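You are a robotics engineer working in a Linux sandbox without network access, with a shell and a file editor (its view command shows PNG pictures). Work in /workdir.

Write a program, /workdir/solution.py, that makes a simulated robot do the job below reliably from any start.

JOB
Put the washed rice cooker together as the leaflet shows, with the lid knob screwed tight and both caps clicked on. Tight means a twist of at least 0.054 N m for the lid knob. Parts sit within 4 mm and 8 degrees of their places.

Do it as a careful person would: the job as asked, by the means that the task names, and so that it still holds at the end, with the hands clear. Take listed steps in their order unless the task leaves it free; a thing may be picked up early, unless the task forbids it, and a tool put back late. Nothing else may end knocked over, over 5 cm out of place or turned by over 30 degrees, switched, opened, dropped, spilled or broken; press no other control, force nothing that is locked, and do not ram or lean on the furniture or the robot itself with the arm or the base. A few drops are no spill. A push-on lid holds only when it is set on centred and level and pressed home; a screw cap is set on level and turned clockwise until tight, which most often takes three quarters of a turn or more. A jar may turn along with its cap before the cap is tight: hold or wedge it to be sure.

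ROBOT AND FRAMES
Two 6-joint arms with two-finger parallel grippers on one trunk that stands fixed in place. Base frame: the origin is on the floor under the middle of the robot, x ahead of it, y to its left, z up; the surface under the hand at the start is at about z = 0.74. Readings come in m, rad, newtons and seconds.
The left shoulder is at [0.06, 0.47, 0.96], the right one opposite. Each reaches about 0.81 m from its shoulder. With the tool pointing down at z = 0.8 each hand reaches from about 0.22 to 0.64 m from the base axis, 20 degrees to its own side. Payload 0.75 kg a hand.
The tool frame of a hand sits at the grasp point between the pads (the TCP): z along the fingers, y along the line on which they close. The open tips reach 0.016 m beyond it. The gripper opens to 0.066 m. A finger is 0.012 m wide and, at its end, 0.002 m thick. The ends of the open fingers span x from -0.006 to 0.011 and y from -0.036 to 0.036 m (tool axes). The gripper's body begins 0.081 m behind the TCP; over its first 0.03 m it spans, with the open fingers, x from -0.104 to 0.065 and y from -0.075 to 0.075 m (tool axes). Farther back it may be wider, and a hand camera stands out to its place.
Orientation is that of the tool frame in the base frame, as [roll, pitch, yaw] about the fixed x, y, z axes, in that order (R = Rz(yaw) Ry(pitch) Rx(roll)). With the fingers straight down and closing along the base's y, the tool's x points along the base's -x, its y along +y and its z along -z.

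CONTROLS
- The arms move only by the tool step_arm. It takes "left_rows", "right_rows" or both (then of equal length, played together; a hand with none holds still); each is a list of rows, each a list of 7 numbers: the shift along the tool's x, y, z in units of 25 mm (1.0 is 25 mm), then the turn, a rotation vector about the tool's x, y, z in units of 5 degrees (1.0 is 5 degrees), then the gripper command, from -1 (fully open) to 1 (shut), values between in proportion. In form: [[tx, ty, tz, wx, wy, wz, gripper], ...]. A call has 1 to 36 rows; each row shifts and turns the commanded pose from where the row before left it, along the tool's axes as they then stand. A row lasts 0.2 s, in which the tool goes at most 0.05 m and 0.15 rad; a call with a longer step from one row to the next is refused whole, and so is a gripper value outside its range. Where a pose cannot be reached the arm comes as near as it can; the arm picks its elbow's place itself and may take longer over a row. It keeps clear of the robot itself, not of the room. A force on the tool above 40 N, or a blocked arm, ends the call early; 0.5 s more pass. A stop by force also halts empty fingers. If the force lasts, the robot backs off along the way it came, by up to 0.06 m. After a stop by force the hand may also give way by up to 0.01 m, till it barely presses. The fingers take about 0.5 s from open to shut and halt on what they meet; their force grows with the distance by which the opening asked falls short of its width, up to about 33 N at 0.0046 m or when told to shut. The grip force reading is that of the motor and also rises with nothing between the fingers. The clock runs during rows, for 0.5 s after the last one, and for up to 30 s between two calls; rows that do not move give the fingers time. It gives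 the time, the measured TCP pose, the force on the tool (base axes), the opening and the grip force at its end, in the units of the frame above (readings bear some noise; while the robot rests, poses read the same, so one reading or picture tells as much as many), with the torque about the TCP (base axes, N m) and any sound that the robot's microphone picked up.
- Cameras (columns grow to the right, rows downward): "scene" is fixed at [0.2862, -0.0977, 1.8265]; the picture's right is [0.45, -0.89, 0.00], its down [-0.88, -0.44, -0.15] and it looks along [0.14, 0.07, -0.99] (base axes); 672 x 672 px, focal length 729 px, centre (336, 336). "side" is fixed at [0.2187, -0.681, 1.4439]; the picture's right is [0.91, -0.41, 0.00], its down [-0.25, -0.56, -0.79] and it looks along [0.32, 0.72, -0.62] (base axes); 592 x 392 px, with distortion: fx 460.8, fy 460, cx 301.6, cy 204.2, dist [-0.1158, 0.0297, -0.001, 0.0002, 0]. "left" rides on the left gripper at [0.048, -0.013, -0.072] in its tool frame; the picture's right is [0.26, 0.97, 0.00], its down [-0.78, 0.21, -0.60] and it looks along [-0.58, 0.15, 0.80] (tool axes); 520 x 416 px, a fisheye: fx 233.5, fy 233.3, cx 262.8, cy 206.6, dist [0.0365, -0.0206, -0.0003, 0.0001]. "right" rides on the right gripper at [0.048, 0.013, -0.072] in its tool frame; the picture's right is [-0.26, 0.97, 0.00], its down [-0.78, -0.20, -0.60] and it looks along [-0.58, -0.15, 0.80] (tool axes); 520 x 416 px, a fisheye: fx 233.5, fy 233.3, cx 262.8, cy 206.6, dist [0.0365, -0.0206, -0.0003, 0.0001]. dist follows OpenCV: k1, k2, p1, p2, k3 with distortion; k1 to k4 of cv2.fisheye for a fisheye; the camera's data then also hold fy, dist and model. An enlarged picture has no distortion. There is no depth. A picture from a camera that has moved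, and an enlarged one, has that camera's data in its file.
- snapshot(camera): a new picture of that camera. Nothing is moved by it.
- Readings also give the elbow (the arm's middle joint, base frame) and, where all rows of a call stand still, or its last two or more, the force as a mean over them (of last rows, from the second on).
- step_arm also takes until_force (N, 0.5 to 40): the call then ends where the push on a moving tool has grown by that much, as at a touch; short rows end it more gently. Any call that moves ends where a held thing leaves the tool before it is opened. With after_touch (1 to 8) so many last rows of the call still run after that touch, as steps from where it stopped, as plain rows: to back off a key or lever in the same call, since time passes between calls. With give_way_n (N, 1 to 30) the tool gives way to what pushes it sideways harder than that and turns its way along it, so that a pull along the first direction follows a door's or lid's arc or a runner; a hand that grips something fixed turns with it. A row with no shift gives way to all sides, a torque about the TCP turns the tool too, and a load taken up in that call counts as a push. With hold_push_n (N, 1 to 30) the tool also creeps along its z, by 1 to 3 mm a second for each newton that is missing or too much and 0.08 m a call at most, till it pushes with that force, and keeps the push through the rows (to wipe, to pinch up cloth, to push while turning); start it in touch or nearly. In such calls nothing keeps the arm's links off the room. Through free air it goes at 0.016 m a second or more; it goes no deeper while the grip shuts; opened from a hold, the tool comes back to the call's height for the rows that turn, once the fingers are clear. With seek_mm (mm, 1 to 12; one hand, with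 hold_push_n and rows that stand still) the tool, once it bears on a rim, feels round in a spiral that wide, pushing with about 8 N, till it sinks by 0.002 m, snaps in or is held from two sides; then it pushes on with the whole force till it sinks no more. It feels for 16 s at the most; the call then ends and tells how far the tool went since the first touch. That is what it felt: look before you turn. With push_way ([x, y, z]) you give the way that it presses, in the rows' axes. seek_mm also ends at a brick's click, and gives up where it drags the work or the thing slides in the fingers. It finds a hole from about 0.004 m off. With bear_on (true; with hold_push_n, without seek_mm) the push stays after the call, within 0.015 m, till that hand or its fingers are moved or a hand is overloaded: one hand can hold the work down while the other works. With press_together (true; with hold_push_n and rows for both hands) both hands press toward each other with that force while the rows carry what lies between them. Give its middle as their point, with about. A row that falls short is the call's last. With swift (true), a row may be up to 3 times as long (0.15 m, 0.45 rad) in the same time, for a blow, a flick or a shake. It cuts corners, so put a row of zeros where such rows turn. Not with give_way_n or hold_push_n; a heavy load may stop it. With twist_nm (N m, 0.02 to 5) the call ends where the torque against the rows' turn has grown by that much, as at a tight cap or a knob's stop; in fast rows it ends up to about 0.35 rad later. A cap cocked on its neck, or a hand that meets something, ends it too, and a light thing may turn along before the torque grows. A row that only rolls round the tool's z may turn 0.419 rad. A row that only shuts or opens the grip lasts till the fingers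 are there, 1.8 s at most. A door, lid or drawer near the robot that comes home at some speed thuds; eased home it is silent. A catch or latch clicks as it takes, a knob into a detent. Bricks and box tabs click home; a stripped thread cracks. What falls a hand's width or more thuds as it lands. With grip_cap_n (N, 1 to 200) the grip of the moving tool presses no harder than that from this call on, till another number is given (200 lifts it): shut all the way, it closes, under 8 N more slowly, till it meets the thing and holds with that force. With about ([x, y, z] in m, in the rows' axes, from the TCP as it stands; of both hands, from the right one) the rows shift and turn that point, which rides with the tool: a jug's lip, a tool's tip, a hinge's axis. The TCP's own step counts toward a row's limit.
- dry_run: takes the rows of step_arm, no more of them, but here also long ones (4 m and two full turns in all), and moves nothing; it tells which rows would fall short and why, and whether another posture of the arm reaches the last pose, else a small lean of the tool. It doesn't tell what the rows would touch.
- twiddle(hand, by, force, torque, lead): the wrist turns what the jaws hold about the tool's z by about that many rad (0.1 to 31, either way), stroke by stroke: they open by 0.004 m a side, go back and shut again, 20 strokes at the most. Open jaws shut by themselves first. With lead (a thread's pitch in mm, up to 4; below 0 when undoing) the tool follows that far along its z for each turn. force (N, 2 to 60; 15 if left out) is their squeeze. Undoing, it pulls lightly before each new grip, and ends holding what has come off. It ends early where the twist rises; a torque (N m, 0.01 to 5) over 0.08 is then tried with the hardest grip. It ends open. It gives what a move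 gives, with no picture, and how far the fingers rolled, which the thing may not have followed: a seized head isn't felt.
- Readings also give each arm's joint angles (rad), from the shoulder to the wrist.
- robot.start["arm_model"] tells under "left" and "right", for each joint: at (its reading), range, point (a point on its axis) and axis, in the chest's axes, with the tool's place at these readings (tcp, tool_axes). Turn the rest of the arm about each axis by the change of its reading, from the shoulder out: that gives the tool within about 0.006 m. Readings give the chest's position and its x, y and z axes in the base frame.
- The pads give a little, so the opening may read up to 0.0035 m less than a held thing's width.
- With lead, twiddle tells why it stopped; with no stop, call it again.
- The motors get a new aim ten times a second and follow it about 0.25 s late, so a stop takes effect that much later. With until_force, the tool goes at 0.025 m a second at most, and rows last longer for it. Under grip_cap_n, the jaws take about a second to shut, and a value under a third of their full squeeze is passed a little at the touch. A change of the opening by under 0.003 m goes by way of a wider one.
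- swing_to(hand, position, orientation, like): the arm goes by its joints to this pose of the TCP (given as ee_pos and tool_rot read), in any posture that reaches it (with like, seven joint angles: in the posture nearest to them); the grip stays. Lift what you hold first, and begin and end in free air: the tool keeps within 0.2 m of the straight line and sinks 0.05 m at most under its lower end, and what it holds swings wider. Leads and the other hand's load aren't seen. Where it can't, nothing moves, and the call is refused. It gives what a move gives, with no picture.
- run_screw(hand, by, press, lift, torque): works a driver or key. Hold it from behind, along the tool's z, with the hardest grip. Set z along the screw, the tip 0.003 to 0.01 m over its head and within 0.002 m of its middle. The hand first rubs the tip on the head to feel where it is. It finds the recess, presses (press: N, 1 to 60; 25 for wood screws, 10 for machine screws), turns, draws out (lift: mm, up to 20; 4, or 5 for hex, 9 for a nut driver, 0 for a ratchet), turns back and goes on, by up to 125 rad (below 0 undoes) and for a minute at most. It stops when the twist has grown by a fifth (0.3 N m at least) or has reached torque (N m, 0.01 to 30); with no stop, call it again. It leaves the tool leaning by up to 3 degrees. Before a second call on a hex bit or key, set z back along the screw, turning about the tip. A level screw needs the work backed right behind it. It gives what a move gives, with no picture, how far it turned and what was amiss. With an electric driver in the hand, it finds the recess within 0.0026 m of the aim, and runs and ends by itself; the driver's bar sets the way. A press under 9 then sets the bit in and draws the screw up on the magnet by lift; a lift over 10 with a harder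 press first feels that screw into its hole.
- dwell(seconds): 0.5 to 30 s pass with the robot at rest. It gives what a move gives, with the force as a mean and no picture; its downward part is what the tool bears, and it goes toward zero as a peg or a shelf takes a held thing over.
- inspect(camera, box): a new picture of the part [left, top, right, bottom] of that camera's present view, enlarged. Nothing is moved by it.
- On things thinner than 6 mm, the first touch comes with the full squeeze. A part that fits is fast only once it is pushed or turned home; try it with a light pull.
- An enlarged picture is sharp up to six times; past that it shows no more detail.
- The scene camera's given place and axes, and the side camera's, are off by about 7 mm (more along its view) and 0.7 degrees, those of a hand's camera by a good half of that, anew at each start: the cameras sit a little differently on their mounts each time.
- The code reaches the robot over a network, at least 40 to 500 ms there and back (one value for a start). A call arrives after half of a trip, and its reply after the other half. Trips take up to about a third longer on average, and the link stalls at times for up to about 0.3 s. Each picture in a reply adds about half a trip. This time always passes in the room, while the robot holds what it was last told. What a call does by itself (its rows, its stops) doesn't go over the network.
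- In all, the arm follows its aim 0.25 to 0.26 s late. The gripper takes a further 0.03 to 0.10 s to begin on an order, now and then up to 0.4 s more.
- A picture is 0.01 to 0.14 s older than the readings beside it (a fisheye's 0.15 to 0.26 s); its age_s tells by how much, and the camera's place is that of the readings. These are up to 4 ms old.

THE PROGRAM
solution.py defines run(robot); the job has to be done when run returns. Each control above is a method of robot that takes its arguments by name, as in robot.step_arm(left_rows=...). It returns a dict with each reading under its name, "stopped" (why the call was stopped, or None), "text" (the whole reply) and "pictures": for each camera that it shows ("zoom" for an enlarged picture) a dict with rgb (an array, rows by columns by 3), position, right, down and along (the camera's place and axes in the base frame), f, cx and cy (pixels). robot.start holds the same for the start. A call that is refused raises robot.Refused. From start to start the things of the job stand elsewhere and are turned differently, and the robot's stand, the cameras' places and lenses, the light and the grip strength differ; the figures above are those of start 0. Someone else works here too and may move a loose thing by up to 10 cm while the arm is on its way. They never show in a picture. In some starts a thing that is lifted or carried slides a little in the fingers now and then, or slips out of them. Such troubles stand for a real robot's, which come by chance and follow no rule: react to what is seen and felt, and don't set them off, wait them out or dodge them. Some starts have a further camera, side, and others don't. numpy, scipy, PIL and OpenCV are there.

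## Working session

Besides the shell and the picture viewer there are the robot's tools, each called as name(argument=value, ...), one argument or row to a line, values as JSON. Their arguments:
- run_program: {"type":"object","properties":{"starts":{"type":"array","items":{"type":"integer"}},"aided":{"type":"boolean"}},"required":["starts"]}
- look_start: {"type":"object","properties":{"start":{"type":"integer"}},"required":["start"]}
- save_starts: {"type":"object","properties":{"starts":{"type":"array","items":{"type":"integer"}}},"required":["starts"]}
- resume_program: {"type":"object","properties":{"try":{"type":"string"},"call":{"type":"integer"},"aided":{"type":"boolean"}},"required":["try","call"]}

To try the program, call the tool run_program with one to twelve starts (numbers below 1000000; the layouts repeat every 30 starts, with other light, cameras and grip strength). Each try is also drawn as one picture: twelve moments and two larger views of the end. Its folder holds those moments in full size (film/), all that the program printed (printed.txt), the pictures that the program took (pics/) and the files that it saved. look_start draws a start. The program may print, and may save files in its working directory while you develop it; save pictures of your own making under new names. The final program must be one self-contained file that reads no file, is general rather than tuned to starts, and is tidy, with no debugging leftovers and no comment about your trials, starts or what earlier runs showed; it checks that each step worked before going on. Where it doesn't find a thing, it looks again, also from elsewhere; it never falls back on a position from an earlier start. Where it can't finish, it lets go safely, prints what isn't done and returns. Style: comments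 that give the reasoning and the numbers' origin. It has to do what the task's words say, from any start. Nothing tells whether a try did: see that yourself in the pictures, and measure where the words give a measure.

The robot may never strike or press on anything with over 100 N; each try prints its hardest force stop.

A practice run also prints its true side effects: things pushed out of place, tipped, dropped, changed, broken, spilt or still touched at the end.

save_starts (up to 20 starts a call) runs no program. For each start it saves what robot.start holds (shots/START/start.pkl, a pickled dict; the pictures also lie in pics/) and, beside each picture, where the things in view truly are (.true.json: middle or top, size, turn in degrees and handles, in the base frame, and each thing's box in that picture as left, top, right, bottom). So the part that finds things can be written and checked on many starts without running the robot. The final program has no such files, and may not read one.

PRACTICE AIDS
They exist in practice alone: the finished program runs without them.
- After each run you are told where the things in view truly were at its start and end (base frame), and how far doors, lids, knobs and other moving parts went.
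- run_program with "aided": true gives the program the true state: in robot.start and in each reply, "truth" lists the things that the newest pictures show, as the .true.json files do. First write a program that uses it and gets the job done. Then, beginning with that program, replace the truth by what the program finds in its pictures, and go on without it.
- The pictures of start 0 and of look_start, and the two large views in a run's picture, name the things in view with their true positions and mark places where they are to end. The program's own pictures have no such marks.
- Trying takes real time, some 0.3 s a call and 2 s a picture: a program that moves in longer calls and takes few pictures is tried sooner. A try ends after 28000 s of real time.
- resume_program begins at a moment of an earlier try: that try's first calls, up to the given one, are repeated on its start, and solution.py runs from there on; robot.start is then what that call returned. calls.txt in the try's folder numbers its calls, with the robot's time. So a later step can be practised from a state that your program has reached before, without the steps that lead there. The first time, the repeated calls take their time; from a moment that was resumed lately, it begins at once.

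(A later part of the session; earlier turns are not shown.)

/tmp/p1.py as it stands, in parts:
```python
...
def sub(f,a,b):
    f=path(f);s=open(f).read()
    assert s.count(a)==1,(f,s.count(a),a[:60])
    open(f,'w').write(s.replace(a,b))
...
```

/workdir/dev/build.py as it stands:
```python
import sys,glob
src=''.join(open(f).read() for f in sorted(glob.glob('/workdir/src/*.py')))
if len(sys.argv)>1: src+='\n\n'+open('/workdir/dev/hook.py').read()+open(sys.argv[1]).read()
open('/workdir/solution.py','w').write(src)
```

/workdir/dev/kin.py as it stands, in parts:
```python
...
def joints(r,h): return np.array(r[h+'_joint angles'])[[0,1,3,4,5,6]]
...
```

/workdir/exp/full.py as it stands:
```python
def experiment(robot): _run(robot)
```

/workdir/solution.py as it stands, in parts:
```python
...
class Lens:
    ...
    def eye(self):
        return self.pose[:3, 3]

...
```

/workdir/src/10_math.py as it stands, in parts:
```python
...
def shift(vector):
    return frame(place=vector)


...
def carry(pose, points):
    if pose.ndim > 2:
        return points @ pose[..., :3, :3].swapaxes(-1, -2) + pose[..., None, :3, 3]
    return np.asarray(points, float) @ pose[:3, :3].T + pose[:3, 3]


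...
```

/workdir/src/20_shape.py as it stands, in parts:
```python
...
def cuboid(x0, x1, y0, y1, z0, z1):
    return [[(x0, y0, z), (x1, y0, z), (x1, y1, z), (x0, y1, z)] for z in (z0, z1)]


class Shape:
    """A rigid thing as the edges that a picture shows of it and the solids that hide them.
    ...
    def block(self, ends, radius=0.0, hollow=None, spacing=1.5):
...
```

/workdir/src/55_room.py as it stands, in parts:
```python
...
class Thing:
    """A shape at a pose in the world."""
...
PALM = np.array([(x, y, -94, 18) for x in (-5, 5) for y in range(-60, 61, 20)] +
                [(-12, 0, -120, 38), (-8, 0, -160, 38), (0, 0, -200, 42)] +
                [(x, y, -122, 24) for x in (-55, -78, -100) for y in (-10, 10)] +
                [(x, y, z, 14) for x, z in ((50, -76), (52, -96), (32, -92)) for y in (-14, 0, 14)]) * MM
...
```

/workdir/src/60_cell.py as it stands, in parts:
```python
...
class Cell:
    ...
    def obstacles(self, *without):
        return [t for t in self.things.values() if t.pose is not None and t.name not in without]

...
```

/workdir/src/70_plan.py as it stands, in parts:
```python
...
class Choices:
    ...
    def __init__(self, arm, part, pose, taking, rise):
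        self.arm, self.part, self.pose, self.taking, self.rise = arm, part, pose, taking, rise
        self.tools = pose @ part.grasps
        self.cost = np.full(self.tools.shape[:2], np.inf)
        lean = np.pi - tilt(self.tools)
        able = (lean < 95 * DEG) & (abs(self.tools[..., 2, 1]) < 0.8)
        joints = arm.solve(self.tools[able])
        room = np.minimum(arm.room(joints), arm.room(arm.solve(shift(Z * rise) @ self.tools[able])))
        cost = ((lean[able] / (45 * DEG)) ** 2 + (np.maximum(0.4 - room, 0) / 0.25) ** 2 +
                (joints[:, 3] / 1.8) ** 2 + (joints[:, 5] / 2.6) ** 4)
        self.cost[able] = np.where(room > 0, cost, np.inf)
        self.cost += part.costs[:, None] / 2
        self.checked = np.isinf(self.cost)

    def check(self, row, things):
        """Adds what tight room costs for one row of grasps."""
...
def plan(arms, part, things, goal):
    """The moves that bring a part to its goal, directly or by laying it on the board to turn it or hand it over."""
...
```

```bash
cd /workdir; cat src/80_hands.py
```

```text
# ---------------------------------------------------------------- handling parts

FOOT = 38 * MM  # so far from its axis the cooker rocks; empty, it does so under 5 N on its switch
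KNOB_HOLD = 17.5 * MM  # high on the knob, so that the fingers pass over the vent and its cap


class Hands(Survey):
    """Takes parts, sets them down, presses and turns them."""

    def hand_views(self, arm, point, radius, wide=False, load=None):
        """An enlarged picture of a ball, and the whole picture if that is asked for or the ball is too near."""
        close = arm.close_view(point, radius)
        wide = wide or not close or radius > 0.6 * norm(point - arm.eye_pose()[:3, 3])
        views = [view for view in (close, wide and arm.view()) if view]
        for view in views:
            view.screens += self.screens(point, load and load.name) + ([(load.shape, view.tool @ load.pose)] if load else [])
        return views

    def sight_part(self, arm, part, loose):
        """Finds a part anew with the camera of the hand that is over it. A loose one may lean or stand at another height."""
        views = self.hand_views(arm, part.centre, part.radius + 0.014)
        spread = sizes([3, 3, 2 if loose else 0.6], [5 if loose else 0.4] * 2 + [0.1 if part.order > 2 else 6])
        spread = doubts(part.pose, frame(part.pose[:3, :3], part.centre) if part.order > 2 and tilt(part.pose) < 1 else
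                        shift(part.centre), spread)
        fit = locate(views, part.shape, [part.pose], spread, 0.008, level=True)
        if fit.score < PLAIN:  # from above, the step from the board to the table is easily mistaken
            other = locate(views, part.shape, [raised(part.pose, step) for step in (-0.01, 0.01)], spread, 0.012, level=True)
            fit = other if other.score > fit.score + 0.12 else fit
        note('look', part.name, round(fit.score, 2), fit.count, gap(part.pose, fit.pose) * 1e3); mark(views, part.shape, fit.pose)
        if fit.score < SEEN:
            raise Trouble(f'the {part.name} is not where it should be')
        part.pose = either_way(views[0], part, fit.pose)

    def widest(self, part, tool, width, least):
        """The widest opening around a part that leaves the fingers room."""
        openings = np.minimum(width + np.linspace(WIDE_GAP, least, 5), OPEN)
        free = np.array([clearance(tool[None], hand_balls(o), self.obstacles(part.name), 2.5 * MM)[0] for o in openings])
        return openings[(free > free[-1] - 0.3 * MM).argmax()]

    def come_over(self, arm, tool, load=None):
        for other in self.arms:
            if other is not arm:
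                self.park(other)
        self.travel(arm, arm.solve(tool), load, pace=0.03 if load else 0.045)

    def take(self, part, move):
        """Lifts a part and gives it as it sits in the hand; None if a close look calls for another grasp."""
        arm, planned = move.arm, part.pose
        TAG[0] = 'pick'
        arm.opening = self.widest(part, move.pick, move.width, TIGHT_GAP)
        self.come_over(arm, backed(move.pick, 0.04))
        self.sight_part(arm, part, loose=not part.lies_flat)
        tool = part.pose @ move.grasp
        free = clearance(tool[None], hand_balls(move.width + TIGHT_GAP), self.obstacles(part.name))[0]
        if norm(gap(planned, part.pose)[3:]) > 12 * DEG or arm.room(arm.solve(tool)) < -0.03 or free < -1.5 * MM:
            return None
        miss = arm.lower(tool, PAD, 0.5 * MM, within=1.2 * MM, way=way_out(tool))
        note('pick miss', miss * 1e3)
        arm.grip(move.width)
        st(arm, 'shut')
        # Shutting centres the part between the pads and turns it square to them.
        off = gap(shift(PAD), inverse(tool) @ arm.pose() @ shift(PAD)) * [1, 0, 1, 0, 1, 0]
        held = part.at(inverse(move.grasp @ nudged(shift(PAD), off) @ shift(-PAD)))
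        self.in_hand = arm, held, part.pose
        sunk = part.name == 'paddle' or norm(part.centre[:2] - self.home(part)[:2, 3]) < 0.02
        arm.line(raised(arm.pose(), max(0.03, sunk * part.depth + 0.015)), pace=0.012)
        st(arm, 'lifted')
        arm.check_hold(move.width)
        return held

    def sight_held(self, views, held):
        """Finds how the part sits in the fingers: it may have slid between the pads, or turned about their line."""
        view = views[-1] if held.radius > 0.05 else views[0]
        pads = view.tool @ shift(PAD)

        def fit_from(dx, dz, angle, reaches=(20, 14, 9, 6, 4, 3)):
            pose = pads @ frame(turns(Y, angle * DEG), [dx * MM, 0, dz * MM]) @ shift(-PAD) @ held.pose
            return refine([view], held.shape, pose, doubts(pose, pads, sizes([1.5, 0.4, 1.5], [2, 5, 2])), reaches)

        fits = [fit_from(0, 0, 0), fit_from(0, 0, 0, (9, 6, 4, 3))]
        slid = [fit_from(*start) for start in itertools.product((0, -4, 4), (0, -4, 4), (0, -10, 10)) if any(start)]
        if max(fit.score for fit in fits + slid) < 0.4:
            slid += [fit_from(*start) for start in itertools.product((-9, -4, 0, 4, 9), (-9, 0, 5, 10), (-32, -20, 0, 20, 32))]
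        # Most parts don't slide, and few by much.
        fit = max(fits + slid, key=lambda f: f.evidence * (1.15 if f in fits else 1) /
                  (1 + (norm(gap(view.tool @ held.pose, f.pose)[3:]) / (22 * DEG)) ** 2))
        note('held', round(fits[0].score, 2), fits[0].count, round(fit.score, 2), fit.count, gap(held.pose, inverse(view.tool) @ fit.pose) * 1e3); mark([view], held.shape, fit.pose)
        if fit.score < SEEN:
            raise Trouble(f'the {held.name} sits askew in the fingers')
        held.pose = inverse(view.tool) @ fit.pose
        for view in views:
            view.screens[-1] = (held.shape, view.tool @ held.pose)

    def sight_base(self, views, part):
        """How far the thing that will carry the part is seen from where it should be, as this arm has it."""
        base = self.things[part.base]
        wobble = 3 if part.name == 'paddle' else 0.5  # the holder hangs loosely on its tongue
        spread = sizes([2, 2, 1], [wobble, wobble, 0.01 if base.order > 2 else 1.5])
        spread = doubts(base.pose, shift(base.centre), spread)
        fit = refine(views, base.shape, base.pose, spread, (14, 9, 6, 4, 3))
        plain = base.order <= 2 and fit.count > 60  # the round ones are mostly hidden by what goes into them
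        if plain and fit.score < SURE:
            pushed = locate(views, base.shape, [base.pose], spread, 0.01, level=True)
            fit = pushed if pushed.score > fit.score + 0.04 else fit
        note('base', base.name, round(fit.score, 2), fit.count, gap(base.pose, fit.pose) * 1e3); mark(views, base.shape, fit.pose)
        if plain and fit.score < SEEN:
            raise Trouble(f'the {base.name} is not where it should be')
        return fit.pose @ inverse(base.pose) if fit.evidence > 3 else np.eye(4)

    def tipping(self, views, part):
        """How the cooker is seen to have tipped toward a part that presses on its side."""
        base = self.things[part.base]
        if base.name != 'cooker':
            return np.eye(4)
        pivot = base.pose @ spin(Z * heading(part.home[:3, 3])) @ shift(X * FOOT)
        poses = [pivot @ spin(Y * angle * DEG) @ inverse(pivot) @ base.pose for angle in (0, 3, 6, 10, 14)]
        fits = [refine(views, base.shape, pose, doubts(pose, pivot, sizes([2, 2, 0.5], [0.5, 4, 1.5])), (14, 9, 6, 4, 3))
                for pose in poses]
        note('tipping', *['%.2f/%.1f' % (f.score, tilt(f.pose) / DEG) for f in fits])
        return max(fits, key=lambda f: f.score).pose @ inverse(base.pose)

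    def put(self, part, move, held):
        """Brings the held part over its goal, looks at both, and lets it down."""
        arm, goal = move.arm, move.goal
        fitting = norm((goal - self.home(part))[:3, 3]) < 0.01
        depth = part.depth * fitting
        TAG[0] = 'put'
        for each in self.arms:
            each.heard = ''

        def look():
            arm.check_hold(move.width)
            views = self.hand_views(arm, carry(arm.pose() @ held.pose, held.middle * [1, 1, 0.3]), part.radius + 0.025, fitting, held)
            self.sight_held(views, held)
            return views

        if fitting:
            self.tried.add(part.name)
        self.come_over(arm, raised(goal @ inverse(held.pose), depth + 0.028), held)
        for attempt in range(7):
            arm.lower(goal @ inverse(held.pose), held.pose[:3, 3], depth + 0.014, within=3 * MM)
            views = look()
            aim = upright(self.sight_base(views, part) @ goal, depth) if fitting else goal
            if fitting and part.base == 'lid':  # it lies loosely on the stack, and a try may have shifted it
                self.things['lid'].pose[:2, 3] += (aim - goal)[:2, 3]
                goal = shift((aim - goal)[:3, 3] * [1, 1, 0]) @ goal
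            tool = aim @ inverse(held.pose)
            way = np.array([raised(goal @ inverse(held.pose), height) for height in (0, depth / 2, depth)])
            free = clearance(way, hand_balls(move.width), self.obstacles(part.name)).min()
            note('room', arm.room(arm.solve(way)), 'free %.1f' % (free * 1e3), 'elbow %.2f' % arm.joints[2])
            if arm.room(arm.solve(way)).min() < -0.06 or free < -1 * MM:
                raise Trouble(f'the {part.name} has turned too far in the fingers')
            if self.seat(arm, tool, held.pose[:3, 3], depth, attempt):
                if not fitting or part.radius > 0.05:
                    break
                # A small part that was merely pushed back in the fingers, or has tipped the cooker, would fall off.
                place = self.tipping(look(), part) @ goal
                note('left', (inverse(place) @ arm.pose() @ held.pose)[:3, 3] * 1e3)
                if (inverse(place) @ arm.pose() @ held.pose)[2, 3] < depth - 3 * MM:
                    break
            arm.line(raised(tool, depth + 0.028), pace=0.012)
        else:
            raise Trouble(f'the {part.name} would not go in')
        part.pose, part.lies_flat = upright(arm.pose() @ held.pose, 0) if fitting else goal, not fitting
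        part.pose[2, 3] = goal[2, 3]
        self.let_go(arm, part, move.width)
        TAG[0] = 'after'
        self.sight_part(arm, part, loose=fitting)

    def seat(self, arm, goal, foot, depth, attempt=0):
        """Lets a part down. Where it meets a rim, it is lifted and tried again a little aside. Tells whether it is in."""
        # A picture tells least along its line of sight, so the search is widest that way. The long parts have more play.
        sight = turns(Z, heading(goal[:3, 3] - arm.eye_pose(goal)[:3, 3]))
        stride = np.array([0.7, 0.4, 0]) * MM * (2 if depth > 0.03 else 1)
        height, wedged = depth, 0
        for peck in (0, 2 * attempt + 1, 2 * attempt + 2):
            aside = turns(Z, 2.4 * peck)[:, 0] * np.sqrt(peck)  # turns of the golden angle cover a disc evenly
            aim = shift(sight @ (aside * stride)) @ goal
            if depth < 0.012:
                height = max(height, depth)  # a cap is lifted clear, so that it drags nothing along
            miss = arm.lower(aim, foot, height + 2.5 * MM, 0.5 * MM if depth < 0.012 or peck else 1 * MM, floor=min(height, depth) - 2.5 * MM)
            note('peck', peck, (aim - goal)[:2, 3] * 1e3, 'hover', miss * 1e3)
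            height = arm.sink(aim, foot, depth - 3 * MM)
            wedged += height < depth - 4 * MM
            if height < 3 * MM or wedged > 2 or not depth:
                return True
        return False

    def let_go(self, arm, part, width):
        arm.set_fingers(self.widest(part, arm.pose(), width, DROP_GAP))
        self.in_hand = None
        st(arm, 'open')
        arm.line(backed(arm.pose(), 0.04), pace=0.012)

    def press(self, cap):
        """Presses on a cap with the shut fingertips, harder and harder till it snaps."""
        # The switch stands out beyond the foot of the light cooker, which tips unless the push is drawn inward.
        outer = cap.base == 'cooker'
        if outer:
            self.check_cooker()
        inward = self.things['cooker'].pose[:3, 0] * 1.2 * MM * outer
        spot = (2 * outer, 0, cap.high[2] / MM + 7.7)  # the tips reach 7.7 mm below the pads' middle
        presser = Part(cap.name, cap.shape, cap.base, (0, 0, 0), 0, 1, [(spot, axis, 0, 0) for axis in around(12)])
        place = self.home(cap)
        place[2, 3] += 1.4 * MM  # so high a cap stands until it snaps
        moves = cheapest([station(self.arms, presser, place, 0.02)] * 2, self.obstacles(cap.name), most=1)
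        if not moves:
            raise Trouble(f'the {cap.name} is out of reach')
        arm, tool = moves[0].arm, moves[0].pick
        note('press', desc(moves[0]))
        TAG[0] = 'press'
        arm.opening = 0.004
        self.come_over(arm, raised(tool, 0.03))
        arm.lower(tool, PAD, 2 * MM, within=1.2 * MM)
        for push in range(4, 23, 3):
            miss = arm.miss(tool, PAD) * [1, 1, 0, 1, 1, 1]
            miss[:3] += inward * (push > 4)
            arm.creep(miss, PAD, push=push)
            note('push', push, arm.miss(tool, PAD) * 1e3); st(arm)
            if 'snap' in arm.heard or arm.miss(tool, PAD)[2] > 6 * MM:  # so low, the cooker tips or the tips slid off
                break
        arm.line(raised(arm.pose(), 0.04), pace=0.006)
        if 'snap' not in arm.heard:
            raise Trouble(f'the {cap.name} did not click')
        cap.pose = self.home(cap)

    def sweep(self, point):
        """The arm and the poses of the widest stroke about a point, anticlockwise and 3 degrees apart.

        The knob is too far off for a hand that points straight down, so the hand leans and swings round it.
        """
        best = -np.inf, None, None
        for arm, lean in itertools.product(self.arms, np.arange(20, 66, 5) * DEG):
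            courses = heading(point - carry(arm.origin, arm.shoulder)) + np.arange(-60, 61, 3) * DEG
            tools = tool_pose(point, courses, lean) @ shift(-PAD)
            able = np.minimum(*[arm.room(arm.solve(raised(tools, height))) for height in (0, 0.02)]) > 0.1
            able &= clearance(tools, hand_balls(0.044), self.obstacles('lid knob', 'lid', 'vent cap')) > 0.008
            first, last = np.flatnonzero(np.r_[True, ~able[:21]])[-1], 20 + np.flatnonzero(np.r_[~able[20:], True])[0]
            if (last - first) * 3 * DEG - 0.6 * lean > best[0] and last - first > 3:
                best = (last - first) * 3 * DEG - 0.6 * lean, arm, tools[first:last]
        if best[1] is None:
            raise Trouble('the knob is out of reach')
        return best[1:]

    def turn_knob(self, angle, push):
        """Turns the knob stroke by stroke, pressing it down, and leads it to the cooker's axis. Gives the hand's turn."""
        knob = self.things['lid knob']
        point = np.r_[self.things['cooker'].pose[:2, 3], knob.home[2, 3] + KNOB_HOLD]
        arm, tools = self.sweep(point)
        span = (len(tools) - 1) * 3 * DEG
        strokes = max(int(np.ceil(abs(angle) / span)), 1)
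        middle = spin(Z * span / 2) @ shift(-point) @ tools[0]
        path = frame(turns(Z, np.linspace(-0.5, 0.5, len(tools)) * angle / strokes), point) @ middle
        note('strokes', arm.name, strokes, angle / strokes / DEG, 'lean', 180 - tilt(path[0]) / DEG)
        arm.opening, turned = 0.044, 0.0
        self.come_over(arm, raised(path[0], 0.03))
        # Shutting takes the knob to the middle between the fingers, so the arm's error that way has to be known.
        astray, seen, across = (knob.pose[:3, 3] - point) * [1, 1, 0], knob.at(knob.pose), path[0][:3, 1]
        if strokes == 1:
            self.sight_part(arm, seen, loose=True)
        error = across * ((seen.centre - knob.centre) @ across)
        path, point = shift(error) @ path, point + error
        for stroke in range(strokes):
            if stroke:
                arm.follow(arm.solve(raised(path[::-1], 6 * MM)))
            miss = arm.lower(shift(astray) @ path[0], PAD, 1 * MM, within=1.5 * MM)
            arm.grip(0.032)
            before = arm.pose()
            hub, astray = carry(inverse(before), point + astray) * [1, 0, 1], 0 * astray
            arm.creep(np.zeros(6), PAD, push=push)
            st(arm, 'push')
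            arm.follow(arm.solve(raised(path[1:], -miss[2])), pace=0.024 if abs(angle) > 0.5 else 0.006, push=push)
            st(arm, 'turn')
            for _ in range(3 * (strokes == 1 and push > 0)):
                miss = np.r_[(point - carry(arm.pose(), hub)) * [1, 1, 0], gap(arm.pose(), path[-1])[3:]]
                note('   centre', miss * 1e3)
                if norm(miss[:3]) > 0.8 * MM:
                    arm.creep(miss, hub, push=4, gain=0.8)
            turned += gap(before, arm.pose())[5]
            arm.opening = 0.044  # the fingers are quicker than the arm, so they are off before the push is
            arm.follow([arm.joints])
        arm.line(raised(arm.pose(), 0.03), pace=0.012)
        return turned
```

```bash
cd /workdir; cat src/90_job.py; cat dev/sim.py; cat dev/p1.py; ls /tmp/p1.py
```

```text
# ---------------------------------------------------------------- the job

THREAD = 1080 * DEG  # the knob starts 3 mm above its seat and sinks 1 mm a turn


class Job(Hands):
    """Fits the parts in the leaflet's order and checks each."""

    def __init__(self, robot):
        super().__init__(robot)
        self.fast = set()  # the caps that have snapped, and the knob once it is tight
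        self.wound = 0.0  # how far the knob has been screwed on

    def prepare(self):
        """Finds the cooker, learns the arms' errors, and finds the parts, the large ones first."""
        for arm in self.arms:
            arm.follow([self.rest_joints(arm)])
        if not any(self.find_cooker(radius) for radius in (0.09, 0.05, 0.14)):
            raise Trouble('the cooker is not to be seen')
        self.things['unknown'] = Thing('unknown', Shape().block(cuboid(-300, 200, -400, 400, 0, 150), spacing=0), np.eye(4))
        for arm in self.arms:
            self.calibrate(arm)
            self.park(arm)
        del self.things['unknown']
        TAG[0] = 'survey'
        for part in sorted(self.parts, key=lambda part: -part.radius):
            with contextlib.suppress(Trouble):  # it is looked for again when its turn comes
                self.find(part)

    def bring_home(self, part):
        """Makes the next move that the part needs."""
        goal = raised(self.home(part), part.proud)
        if part.name == 'lid':
            goal = goal @ spin(Z * 3 * DEG)  # the knob will drag it round by about as much
        moves = plan(self.arms, part, self.obstacles(part.name), goal)
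        if part.name == 'vent cap' and (not moves or moves[-1].cost > VENT_LIMIT) and abs(self.lid_turn()) < 0.5:
            return self.screw(self.handy_turn(part))
        if not moves:
            raise Trouble(f'no way to take the {part.name} to its place')
        note('=====', part.name, *[desc(m) for m in moves])
        try:
            held = self.take(part, moves[0])
            if held:
                self.put(part, moves[0], held)
        except Trouble:
            part.shun(moves[0].row)
            raise

    def lid_turn(self):
        return wrap(heading(self.things['lid'].pose[:3, 0]) - heading(self.things['cooker'].pose[:3, 0]))

    def lid_shift(self):
        return norm((self.things['lid'].pose - self.things['cooker'].pose)[:2, 3])

    def handy_turn(self, cap):
        """Behind the knob the vent may be out of reach. This is the turn of the lid that brings it best to hand."""
        lid, costs = self.things['lid'], {}
        for angle in np.array([-60, 60, -90, 90, -120, 120]) * DEG:
            turned = lid.at(lid.pose @ spin(Z * (angle - self.lid_turn())))
            goal = raised(turned.pose @ inverse(lid.home) @ cap.home, cap.proud)
            moves = plan(self.arms, cap, self.obstacles(cap.name, 'lid') + [turned], goal)
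            costs[angle] = sum(move.cost + MOVE_COST for move in moves) + abs(angle) if moves else np.inf
        note('handy', costs)
        return min(costs, key=costs.get)

    def screw(self, wanted=0.0):
        """Screws the knob tight, and leaves the lid centred and at the wanted turn.

        The lid is held by nothing but its friction under the hand's push, so it turns along as soon as the twist
        passes that friction's. This shows that the knob is tight and keeps the thread from harm.
        """
        TAG[0] = 'screw'
        self.sight_lid()
        proven, lag = False, 2 * DEG  # under a hard push the knob falls some degrees behind the hand
        for count in range(18):
            before = self.lid_turn()
            off = wrap(before - wanted)
            if proven and abs(off) < (10 if wanted else 3.5) * DEG:
                if wanted or self.lid_shift() < (1.6 + 0.1 * count) * MM:  # well within the 4 mm that are asked
                    return
                self.turn_knob(0, 4)
                self.sight_lid()
                note('CENTRED', self.lid_turn() / DEG, self.lid_shift() * 1e3); tr(self)
                continue
            if 'lid knob' not in self.fast:
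                angle, push = -np.clip(max(THREAD - self.wound + 5 * DEG, (self.wound - THREAD) / 2), 15 * DEG, 330 * DEG), 6
            elif off > 3.5 * DEG:
                angle, push = -off - lag, 10
            else:  # back, with no push, to a little beyond its place, so that the last turn is a tightening one
                angle, push = 9 * DEG - off, 0
            turned = self.turn_knob(angle, push)
            self.sight_lid()
            followed = wrap(self.lid_turn() - before - turned / 2) + turned / 2
            self.wound -= turned - followed
            note('TURNED', np.array([turned, followed, self.wound, self.lid_turn()]) / DEG, 'centre', (self.things['lid'].pose - self.things['cooker'].pose)[:2, 3] * 1e3); tr(self)
            dragged = followed / turned > 0.6 or -followed > 3.5 * DEG - 0.02 * turned
            proven = push > 6 and (dragged or proven)
            if push > 6:
                lag = np.clip(followed - turned, 0, 8 * DEG)
            if dragged:
                self.fast.add('lid knob')
            elif push <= 6 or turned < -13 * DEG:
                self.fast.discard('lid knob')
        raise Trouble('the knob would not come tight with the lid in place')

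    def fasten(self, part):
        """Screws or clicks on a part that sits in its place."""
        if part.name == 'lid knob':
            self.screw()
        if part.name.endswith('cap') and part.name not in self.fast:
            if not any('snap' in arm.heard for arm in self.arms):
                self.press(part)
            self.fast.add(part.name)
        if part.name == 'vent cap' and 'lid knob' in self.fast:
            self.sight_lid()
            note('LID', self.lid_turn() / DEG, self.lid_shift() * 1e3); tr(self)
            if abs(self.lid_turn()) > 4.5 * DEG or self.lid_shift() > 2.8 * MM:
                self.screw()

    def fit(self, part, look):
        """Goes on with a part, after a look at it, until it is in its place and fast. Tells whether it is."""
        troubles = []
        for arm in self.arms:
            arm.heard = ''
        for _ in range(14):
            try:
                if look:
                    TAG[0] = 'check'
                    self.check_cooker()
                    look(part)
                    look = None
                if self.seated(part):
                    self.settle(part)
                    self.fasten(part)
                    return True
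                self.fast.discard(part.name)
                self.bring_home(part)
            except (Trouble, self.robot.Refused, np.linalg.LinAlgError) as trouble:
                print(f'{part.name}: {trouble}.'); note('TROUBLE', trouble)
                self.recover()
                look = self.find
                troubles.append(str(trouble))
                if troubles.count(str(trouble)) > 4:
                    break
        return False

    def work(self):
        """Fits all parts, then looks over the ones that show. Gives the names of those that are not done."""
        done = {'cooker': True}
        for part in self.parts:
            done[part.name] = done[part.base] and self.fit(part, self.check)
            note('FIT', part.name, done[part.name], self.fast); tr(self, part.name); save_state(self, f's{self.parts.index(part) + 1}.pkl')
        TAG[0] = 'review'
        self.check_cooker()
        for part in self.parts:
            if done[part.name] and part.name not in ('inner pot', 'steam basket', 'lid') and self.strayed(part):
                done[part.name] = self.fit(part, self.find)
        return [name for name in done if not done[name]]

    def recover(self):
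        """Sets down what a hand still holds where it came from, and frees both hands."""
        if self.in_hand:
            arm, held, origin = self.in_hand
            self.in_hand = None
            try:
                arm.check_hold(arm.width)
                tool = origin @ inverse(held.pose)
                arm.line(raised(arm.pose(), held.depth + 0.01), pace=0.012)
                stood = held.name == 'paddle' and tilt(origin) < 0.3
                self.come_over(arm, raised(tool, 0.02 + (held.depth if stood else held.radius)), held)
                if stood:  # it came from its stand, and would fall beside it
                    any(self.seat(arm, tool, held.pose[:3, 3], 0.032, attempt) for attempt in range(3))
                else:
                    arm.sink(raised(tool, 1 * MM), PAD, np.inf)  # by feel, as it may hang askew
            except Trouble:
                pass
        for arm in self.arms:
            for _ in range(3):
                try:
                    if not self.parked(arm):
                        arm.set_fingers(arm.width + 0.008)
                        arm.line(backed(arm.pose(), 0.04), pace=0.012)
                        self.park(arm)
                    break
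                except Trouble:
                    pass


def run(robot):
    job = Job(robot)
    try:
        job.prepare()
        left = job.work()
    except (Trouble, robot.Refused) as trouble:
        print(f'Stopped: {trouble}.')
        left = [part.name for part in job.parts if not job.seated(part)]
    job.recover()
    print('Not done: ' + ', '.join(left) + '.' if left else 'The rice cooker is put together.')
exec(open('/workdir/dev/b2.py').read())
from truth import truth
LONG={'pot':'inner pot','basket':'steam basket','lid':'lid','cup':'drip cup','holder':'paddle holder','paddle':'paddle','knob':'lid knob','vent':'vent cap','switch':'switch cap'}
PARTS=make_parts()
def true_pose(part,t,c):
    R=turns(Z,(t['yaw']+90)*DEG);tl=t['tilt']*DEG
    if t['tilt']==90: R=R@turn((X if part.name=='paddle holder' else Y)*tl)
    elif t['tilt']>5: R=turn(Y*tl*(1 if part.name=='lid' else -1))@R
    return frame(R,np.array(t['centre'])-c-R@part.middle)
def layout(n):
    d=truth(n);c=np.r_[np.array(d['cooker']['centre'][:2])-[-.015,.011],.75]
    ce=Cell(Fake(pickle.load(open(f'/workdir/shots/{n}/start.pkl','rb'))))
    for a in ce.arms: a.base=shift(-c);a.set_errors(a.errors)
    for p in PARTS:
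        k=[k for k in LONG if LONG[k]==p.name][0];ce.things[p.name]=p.at(true_pose(p,d[k],c))
    ce.things['stand']=Thing('stand',stand_shape(),shift([-.16,-.276,0]))
    ce.things['trunk']=Thing('trunk', Shape().block(cuboid(-200, 195, -700, 700, 500, 820), spacing=0),ce.arms[0].base)
    return ce
def desc(m):
    f=lambda T:'%d@%d'%((np.pi-tilt(T))/DEG,heading(T[:3,2])/DEG)
    return f"{m.arm.name[0].upper()}w{m.width*1e3:.0f}:{f(m.pick)}>{f(m.drop)}({m.cost:.0f})"
if __name__=='__main__':
    print([(p.name,p.grasps.shape[:2]) for p in PARTS])
    for n in [int(a) for a in sys.argv[1:]] or range(30):
        ce=layout(n);s=f'{n}';t=time.time()
        for p in PARTS:
            p=ce.things[p.name];ms=plan(ce.arms,p,ce.obstacles(p.name),shift(Z*p.proud)@p.home);s+=f' |{p.name.split()[-1][:3]} '+(' '.join(desc(m) for m in ms) or 'NONE');p.pose=p.home
        print(s,'%.0fs'%(time.time()-t),flush=True)
def path(f): return f if '/' in f else f'/workdir/src/{f}.py'
def sub(f,a,b):
    f=path(f);s=open(f).read()
    assert s.count(a)==1,(f,s.count(a),a[:60])
    open(f,'w').write(s.replace(a,b))
def between(f,a,b,new):
    f=path(f);s=open(f).read();i=s.index(a);j=s.index(b,i) if b else len(s)
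    open(f,'w').write(s[:i]+new+s[j:])
/tmp/p1.py
```

```bash
cd /workdir; cp -r src bak/src_040pre; cat > /tmp/e.py <<'EOF'
exec(open('/tmp/p1.py').read())
sub('90_job',"""        moves = plan(self.arms, part, self.obstacles(part.name), goal)
        if part.name == 'vent cap'""","""        things = self.obstacles(part.name)
        moves = plan(self.arms, part, things + SIDES, goal) or plan(self.arms, part, things, goal)
        if part.name == 'vent cap'""")
sub('90_job',"""sinks 1 mm a turn
""","""sinks 1 mm a turn
# Low packets and dishes lie on the table beside the board. The hands keep over them wherever a part allows it.
SIDES = [Thing('side', Shape().block(cuboid(-260, 150, *span), spacing=0), np.eye(4))
         for span in ((-480, -356, -10, 28), (340, 480, -10, 10))]
""")
sub('/workdir/dev/sim.py',"ms=plan(ce.arms,p,ce.obstacles(p.name),shift(Z*p.proud)@p.home);","ms=plan(ce.arms,p,ce.obstacles(p.name)+SIDES,shift(Z*p.proud)@p.home);s+='' if ms else ' !!SIDES';ms=ms or plan(ce.arms,p,ce.obstacles(p.name),shift(Z*p.proud)@p.home);")
EOF
python3 /tmp/e.py; cat dev/b2.py | head -20; python3 dev/build.py exp/full.py; (ulimit -v 3500000; timeout 560 python3 dev/sim.py 9 11 29 0 18 | cut -c1-420)
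```

```text
import glob,pickle,sys,json,time
sys.path.insert(0,'/workdir/dev')
for f in sorted(glob.glob('/workdir/src/*.py')): exec(compile(open(f).read(),f,'exec'))
from mont import mont
note=print
np.set_printoptions(precision=1,suppress=True,linewidth=170)
def rundir(run): return (glob.glob(f'/workdir/runs/{run}') or sorted(glob.glob(f'/workdir/runs/{run}*')))[-1] if run else sorted(glob.glob('/workdir/runs/*'))[-1]
def load(run=''): return pickle.load(open(rundir(run)+'/log2.pkl','rb'))
def toview(e):
    v=View.__new__(View);v.__dict__.update(e['lens']);v.pose=v.pose.copy();v.rgb=e['rgb'];v.screens=[];v.blurred={}
    v.tone=np.log(cv2.GaussianBlur(v.rgb.astype(np.float32),(0,0),.8)+14)
    if 'tool' in e: v.screens=[(finger_screen(e['width']),e['tool'])]
    v.e=e;return v
def views(run='',tag=None): return {e['n']:toview(e) for e in load(run) if e['kind']=='view' and (tag is None or e['tag'] in tag.split(','))}
def draw(v,items=(),up=1,gain=1.0):
    im=cv2.resize(np.clip(v.rgb[:,:,::-1]*float(gain),0,255).astype(np.uint8),None,fx=up,fy=up,interpolation=cv2.INTER_CUBIC)
    for k,(s,T) in enumerate(items):
        for p in v.edges(s,T)[2]:
            cv2.circle(im,tuple(int(x) for x in ((p+.5)*up-.5)*16),16,[(0,255,255),(255,0,255),(0,255,0)][k%3],-1,cv2.LINE_AA,4)
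    for k,P in enumerate(getattr(v,'e',{}).get('marks',[]) if not items else []):
[('switch cap', (576, 2)), ('drip cup', (436, 2)), ('inner pot', (26, 24)), ('steam basket', (32, 24)), ('lid', (518, 1)), ('lid knob', (96, 24)), ('vent cap', (96, 24)), ('paddle holder', (222, 1)), ('paddle', (450, 2))]
9 |cap Rw26:37@169>37@0(7) |cup Lw40:15@-48>15@-90(1) |pot Lw7:12@-59>12@-45(1) |bas Lw16:30@-90>30@-45(2) |lid Rw5:30@14>30@104(2) Lw5:30@-120>30@-29(1) |kno Lw32:30@2>30@-45(2) !!SIDES |cap NONE !!SIDES |hol Rw56:0@-117>0@-30(2) Lw56:37@-30>52@-120(5) Rw56:37@59>37@90(4) |pad Rw9:37@180>37@0(3) 7s
11 |cap Lw26:15@36>15@0(3) |cup Lw40:22@-6>22@-90(2) |pot Lw7:12@-60>12@-45(1) |bas Lw16:30@-90>30@-45(2) |lid Rw5:15@86>15@45(1) Lw5:30@29>30@-45(1) |kno Rw32:52@-46>52@45(4) |cap Rw19:7@59>7@59(0) Lw19:60@-15>60@-90(9) |hol Rw20:13@-7>37@0(2) Rw56:37@90>37@90(4) |pad Rw9:37@180>37@0(3) 3s
29 |cap Lw26:15@-60>15@0(1) |cup Lw40:15@-27>15@-90(0) |pot Lw7:12@14>12@-45(1) |bas Lw16:30@30>30@-45(1) |lid Rw5:37@-51>37@90(4) |kno Rw32:30@-52>30@45(2) |cap Rw19:52@-58>52@90(7) |hol Rw3:14@-5>7@0(3) |pad Rw9:22@0>22@0(1) 1s
0 |cap Lw26:22@161>67@0(7) |cup Lw40:0@0>0@0(0) |pot Lw7:12@-105>12@-75(1) |bas Lw16:22@-90>22@-45(1) |lid Rw5:34@-15>45@74(3) Lw5:30@-90>30@0(1) |kno Lw32:15@6>75@14(4) |cap Rw19:22@116>22@59(1) Lw19:30@-15>30@0(3) |hol Rw56:22@-168>22@90(3) |pad Rw9:30@180>30@0(2) 3s
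18 |cap Lw26:22@156>67@0(7) |cup Lw40:0@0>0@0(0) |pot Lw7:12@-120>12@-90(1) |bas Lw16:15@-79>15@-45(0) |lid Rw5:30@31>30@74(1) Lw5:15@-135>15@0(1) |kno Lw32:21@-70>30@-45(1) |cap Lw19:22@-179>22@0(2) |hol Rw56:30@-162>30@90(5) |pad Rw9:45@180>45@0(3) 2s
```

```bash
cd /workdir; cp bak/src_040pre/90_job.py src/90_job.py; cat > /tmp/e.py <<'EOF'
exec(open('/tmp/p1.py').read())
sub('70_plan',"""                (joints[:, 3] / 1.8) ** 2 + (joints[:, 5] / 2.6) ** 4)
""","""                (joints[:, 3] / 1.8) ** 2 + (joints[:, 5] / 2.6) ** 4)
        # Beside the board lie packets and dishes up to 30 mm high, which the hand's body had better keep over.
        palm = carry(self.tools[able], PALM[:, :3])
        lowest = np.where(abs(palm[..., 1]) + PALM[:, 3] > 0.34, palm[..., 2] - PALM[:, 3], 1).min(-1)
        cost += (np.maximum(0.045 - lowest, 0) / 0.012) ** 2
""")
sub('/workdir/dev/sim.py',"ms=plan(ce.arms,p,ce.obstacles(p.name)+SIDES,shift(Z*p.proud)@p.home);s+='' if ms else ' !!SIDES';ms=ms or plan(ce.arms,p,ce.obstacles(p.name),shift(Z*p.proud)@p.home);","ms=plan(ce.arms,p,ce.obstacles(p.name),shift(Z*p.proud)@p.home);")
EOF
python3 /tmp/e.py; python3 dev/build.py exp/full.py; (ulimit -v 3500000; timeout 560 python3 dev/sim.py | cut -c1-420)
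```

```text
[('switch cap', (576, 2)), ('drip cup', (436, 2)), ('inner pot', (26, 24)), ('steam basket', (32, 24)), ('lid', (518, 1)), ('lid knob', (96, 24)), ('vent cap', (96, 24)), ('paddle holder', (222, 1)), ('paddle', (450, 2))]
0 |cap Lw26:22@161>67@0(7) |cup Lw40:0@0>0@0(0) |pot Lw7:12@-105>12@-75(1) |bas Lw16:22@-90>22@-45(1) |lid Rw5:34@-15>45@74(3) Lw5:30@-90>30@0(1) |kno Lw32:15@6>75@14(4) |cap Rw19:22@116>22@59(1) Lw19:30@-15>30@0(3) |hol Rw56:22@-168>22@90(3) |pad Rw9:30@180>30@0(2) 3s
1 |cap Lw26:20@55>30@0(1) |cup Lw40:15@-79>15@-90(1) |pot Lw7:12@-60>12@-45(1) |bas Lw16:30@-107>30@-45(2) |lid Rw5:52@54>52@44(4) |kno Rw32:38@-114>52@29(3) |cap NONE |hol Rw56:37@-94>37@90(5) |pad Rw9:37@180>37@0(3) 2s
2 |cap Lw26:15@24>15@0(1) |cup Lw40:15@-124>15@-90(2) |pot Lw7:12@-60>12@-45(1) |bas Lw16:30@-90>30@-45(2) |lid Rw5:52@84>52@29(4) |kno Lw32:37@-72>37@-45(3) |cap NONE |hol Rw56:37@87>37@90(4) |pad Rw9:37@180>37@0(3) 3s
3 |cap Lw26:45@-29>45@0(6) |cup Lw40:0@0>0@0(0) |pot Lw7:12@-120>12@-90(1) |bas Lw16:15@29>15@-45(0) |lid Rw5:47@66>52@44(4) |kno Lw32:15@-96>15@-45(0) |cap Lw19:22@-25>22@0(1) |hol Rw56:37@-36>37@90(3) |pad Rw9:45@180>45@0(3) 1s
4 |cap Rw26:15@71>15@0(1) |cup Lw40:15@-84>15@-90(0) |pot Lw7:12@14>12@-45(1) |bas Lw16:30@-105>30@-45(2) |lid Rw5:30@44>30@45(1) |kno Rw32:30@-21>30@45(2) |cap Lw19:52@-92>52@-90(7) |hol Rw56:15@74>15@90(1) |pad Rw9:22@0>22@0(1) 1s
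5 |cap Lw26:15@1>15@0(1) |cup Lw40:37@-106>37@-90(5) |pot Lw7:12@14>12@-45(1) |bas Lw16:30@-112>30@-45(2) |lid Rw5:15@8>15@119(1) Lw5:30@-135>30@-45(1) |kno Rw32:7@152>30@45(1) |cap Rw19:0@0>0@0(0) Lw19:52@-15>52@-90(7) |hol Rw56:15@-99>15@90(2) |pad Rw9:22@0>22@0(1) 3s
6 |cap Lw26:30@-18>30@0(5) |cup Lw40:0@0>0@0(0) |pot Lw7:12@-120>12@-90(1) |bas Lw16:15@-91>15@-45(1) |lid Rw5:22@90>22@59(1) Lw5:15@0>15@-75(0) |kno Lw32:15@-54>15@-45(0) |cap Lw19:22@-97>22@0(1) |hol Rw56:37@-64>37@90(4) |pad Rw9:45@180>45@0(3) 2s
7 |cap Lw26:15@-141>15@0(1) |cup Lw40:15@-97>15@-90(1) |pot Lw7:12@-60>12@-45(1) |bas Lw16:30@-90>30@-45(2) |lid Rw5:22@28>22@74(1) Lw5:30@-120>30@-29(1) |kno Lw32:25@-66>30@-45(1) |cap NONE |hol Rw56:37@12>37@90(4) |pad Rw9:37@180>37@0(3) 3s
8 |cap Rw26:37@-5>37@0(5) |cup Rw40:7@128>7@45(0) Lw3:30@-45>30@0(4) |pot Lw7:39@0>39@-59(4) |bas Lw16:45@45>45@-45(4) |lid Rw5:52@-9>52@59(5) |kno Lw32:52@5>52@-45(4) |cap NONE |hol Rw56:52@7>52@90(8) |pad Rw9:45@0>45@0(4) 2s
9 |cap Rw26:37@169>37@0(7) |cup Lw40:15@-48>15@-90(1) |pot Lw7:12@-59>12@-45(1) |bas Lw16:30@-90>30@-45(2) |lid Rw5:30@14>30@135(3) Lw5:37@-75>37@-15(2) |kno Lw32:30@2>30@-45(2) |cap NONE |hol Rw56:0@-117>0@-30(2) Lw56:37@-30>52@-120(5) Rw56:37@59>37@90(4) |pad Rw9:37@180>37@0(3) 5s
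10 |cap Lw26:15@-105>15@0(1) |cup Lw40:15@-66>15@-90(0) |pot Lw7:12@14>12@-45(1) |bas Lw16:30@-105>30@-45(2) |lid Rw5:30@-3>30@29(1) |kno Rw32:30@-48>30@45(2) |cap Lw19:52@-110>52@-90(6) |hol Rw56:15@-115>15@90(1) |pad Rw9:22@0>22@0(1) 1s
11 |cap Lw26:15@36>15@0(3) |cup Lw40:22@-6>22@-90(2) |pot Lw7:12@-60>12@-45(1) |bas Lw16:30@-90>30@-45(2) |lid Rw5:7@71>7@-30(0) Lw5:37@-45>37@-60(2) |kno Rw32:52@-46>52@45(4) |cap Rw19:7@59>7@59(0) Lw19:60@-15>60@-90(9) |hol Rw20:13@-7>37@0(2) Rw56:37@90>37@90(4) |pad Rw9:37@180>37@0(3) 3s
12 |cap Lw26:15@-76>15@0(1) |cup Lw40:15@-74>15@-90(0) |pot Lw7:12@14>12@-45(1) |bas Lw16:30@-105>30@-45(2) |lid Rw5:30@-36>30@45(1) |kno Lw32:16@-99>30@-45(1) |cap Lw19:52@-108>52@-90(7) |hol Rw56:15@78>15@90(1) |pad Rw9:22@0>22@0(1) 1s
13 |cap Rw26:37@-120>37@0(6) |cup Lw40:15@9>15@-90(1) |pot Lw7:12@-62>12@-45(1) |bas Lw16:30@-90>30@-45(2) |lid Rw5:44@50>52@29(4) |kno Lw32:37@-51>37@-45(3) |cap Lw19:0@0>0@0(0) Lw19:60@14>60@-90(9) |hol Rw20:0@0>0@0(1) Rw56:37@-14>37@90(4) |pad Rw9:37@180>37@0(3) 3s
14 |cap Rw26:37@29>37@0(9) |cup Lw40:15@-89>15@-90(1) |pot Lw7:12@-60>12@-45(1) |bas Lw16:30@40>30@-45(2) |lid Rw5:60@-9>60@75(7) Lw5:52@-90>52@14(4) |kno Lw32:8@-69>30@-45(1) |cap NONE |hol Rw20:0@0>0@0(1) Rw56:37@-14>37@90(4) |pad Rw9:37@180>37@0(3) 5s
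15 |cap Lw26:15@-65>15@0(1) |cup Lw40:22@-92>22@-90(1) |pot Lw7:12@-60>12@-45(1) |bas Lw16:30@-90>30@-45(2) |lid Rw5:52@51>52@44(4) |kno Lw32:30@11>30@-45(2) |cap NONE |hol Rw20:7@83>7@29(1) Rw56:37@120>37@90(4) |pad Rw9:37@180>37@0(3) 3s
16 |cap Lw26:22@-27>15@0(1) |cup Rw24:30@0>30@59(3) Lw40:15@-30>15@-90(1) |pot Lw7:12@-60>12@-45(1) |bas Lw16:30@39>30@-45(2) |lid Rw5:52@59>52@59(4) |kno Lw32:30@-99>30@-45(2) |cap NONE |hol Rw20:7@24>7@75(1) Rw56:37@-14>37@90(4) |pad Rw9:37@180>37@0(3) 3s
17 |cap Lw26:15@-94>15@0(1) |cup Lw40:15@-106>15@-90(0) |pot Lw7:12@9>12@-45(1) |bas Lw16:30@-105>30@-45(2) |lid Rw5:37@-10>37@75(2) |kno Rw32:30@83>30@45(2) |cap Rw19:52@163>52@90(9) |hol Rw56:15@85>15@90(1) |pad Rw9:22@0>22@0(1) 1s
18 |cap Lw26:22@156>67@0(7) |cup Lw40:0@0>0@0(0) |pot Lw7:12@-120>12@-90(1) |bas Lw16:15@-79>15@-45(0) |lid Rw5:30@31>30@119(2) Lw5:22@-75>22@15(1) |kno Lw32:21@-70>30@-45(1) |cap Lw19:22@-179>22@0(2) |hol Rw56:30@-162>30@90(5) |pad Rw9:45@180>45@0(3) 2s
19 |cap Lw26:30@-25>30@0(4) |cup Lw3:22@-78>22@0(3) |pot Lw7:32@-34>32@-19(3) |bas Lw16:37@-105>37@-30(3) |lid Rw5:60@44>60@44(7) |kno Lw32:45@-38>45@-29(3) |cap NONE |hol Rw56:7@-21>7@75(1) Rw20:60@-14>60@0(8) |pad Rw9:52@0>52@0(5) 1s
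20 |cap Lw26:15@13>15@0(1) |cup Lw40:15@-76>15@-90(1) |pot Lw7:12@-60>12@-45(1) |bas Lw16:30@-90>30@-45(2) |lid Rw5:52@-22>52@44(4) |kno Rw32:52@-44>52@45(4) |cap NONE |hol Rw56:37@-154>37@90(4) |pad Rw9:37@180>37@0(3) 3s
21 |cap Lw26:22@-24>22@0(2) |cup Lw40:30@-138>30@-90(2) |pot Lw7:19@-22>19@-7(2) |bas Lw16:30@-75>30@-30(2) |lid Rw5:37@41>37@44(3) Lw5:37@29>37@-60(2) |kno Lw32:37@50>37@-30(2) |cap NONE |hol Lw20:60@-91>60@0(10) |pad Rw9:75@0>75@0(10) 3s
22 |cap Rw26:15@29>15@0(1) |cup Lw3:45@-35>45@0(7) |pot Lw7:12@14>12@-45(1) |bas Lw16:30@19>30@-45(2) |lid Rw5:30@66>30@45(1) |kno Rw32:30@128>30@45(2) |cap Rw19:0@0>0@0(1) Lw19:52@-29>52@-90(7) |hol Rw3:7@70>7@0(3) |pad Rw9:22@0>22@0(1) 2s
23 |cap Rw26:30@150>30@0(3) |cup Lw40:0@0>0@0(0) |pot Lw7:12@-105>12@-75(1) |bas Lw16:22@-90>22@-45(1) |lid Rw5:22@50>22@-45(1) Rw5:37@105>37@45(3) |kno Lw32:37@-68>37@-45(2) |cap Lw19:30@-104>30@0(3) |hol Rw56:22@-15>22@90(2) |pad Rw9:30@180>30@0(2) 2s
24 |cap Lw26:15@-7>15@0(1) |cup Lw40:15@-33>15@-90(1) |pot Lw7:12@-59>12@-45(1) |bas Lw16:30@-90>30@-45(2) |lid Rw5:37@46>45@-30(4) Lw5:37@-45>37@-75(2) |kno Lw32:30@-46>30@-45(3) |cap NONE |hol Rw20:60@-85>60@0(9) |pad Rw9:37@180>37@0(3) 4s
25 |cap Lw26:15@1>15@0(1) |cup Lw40:32@-45>22@-90(1) |pot Lw7:12@-60>12@-45(1) |bas Lw16:30@-103>30@-45(2) |lid Rw5:52@-21>52@59(4) |kno Rw32:34@-113>52@45(4) |cap NONE |hol Rw20:0@0>0@0(1) Rw56:37@-14>37@90(4) |pad Rw9:37@180>37@0(3) 3s
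26 |cap Rw15:22@-106>22@29(3) Lw26:15@-60>15@0(1) |cup Lw40:15@-56>15@-90(1) |pot Lw7:12@-60>12@-45(1) |bas Lw16:30@-90>30@-45(2) |lid Rw5:22@5>22@105(2) Rw5:52@-30>52@59(4) |kno Lw32:15@-104>30@-45(1) |cap Lw19:33@-143>67@-90(8) |hol Rw20:0@0>0@0(1) Rw56:37@120>37@90(4) |pad Rw9:37@180>37@0(3) 4s
27 |cap Rw15:7@-39>7@45(2) Lw26:15@-45>15@0(1) |cup Lw3:30@-71>30@0(4) |pot Lw7:12@-60>12@-45(1) |bas Lw16:30@-103>30@-45(2) |lid Rw5:52@69>52@59(4) |kno Lw32:30@-24>30@-45(1) |cap NONE |hol Rw56:37@-69>37@90(4) |pad Rw9:37@180>37@0(3) 4s
28 |cap Rw26:37@72>37@0(8) |cup Lw40:30@-45>22@-90(1) |pot Lw7:12@-60>12@-45(1) |bas Lw16:30@-90>30@-45(2) |lid Rw5:52@-34>52@59(4) |kno Lw32:30@-3>30@-45(1) |cap Rw19:15@42>15@59(1) Lw19:60@-15>60@-90(9) |hol Rw56:7@-64>7@165(1) Rw56:37@-14>37@90(4) |pad Rw9:37@180>37@0(3) 2s
29 |cap Lw26:15@-60>15@0(1) |cup Lw40:15@-27>15@-90(0) |pot Lw7:12@14>12@-45(1) |bas Lw16:30@30>30@-45(1) |lid Rw5:37@-51>37@90(4) |kno Rw32:30@-52>30@45(2) |cap Rw19:52@-58>52@90(7) |hol Rw3:14@-5>7@0(3) |pad Rw9:22@0>22@0(1) 1s
```

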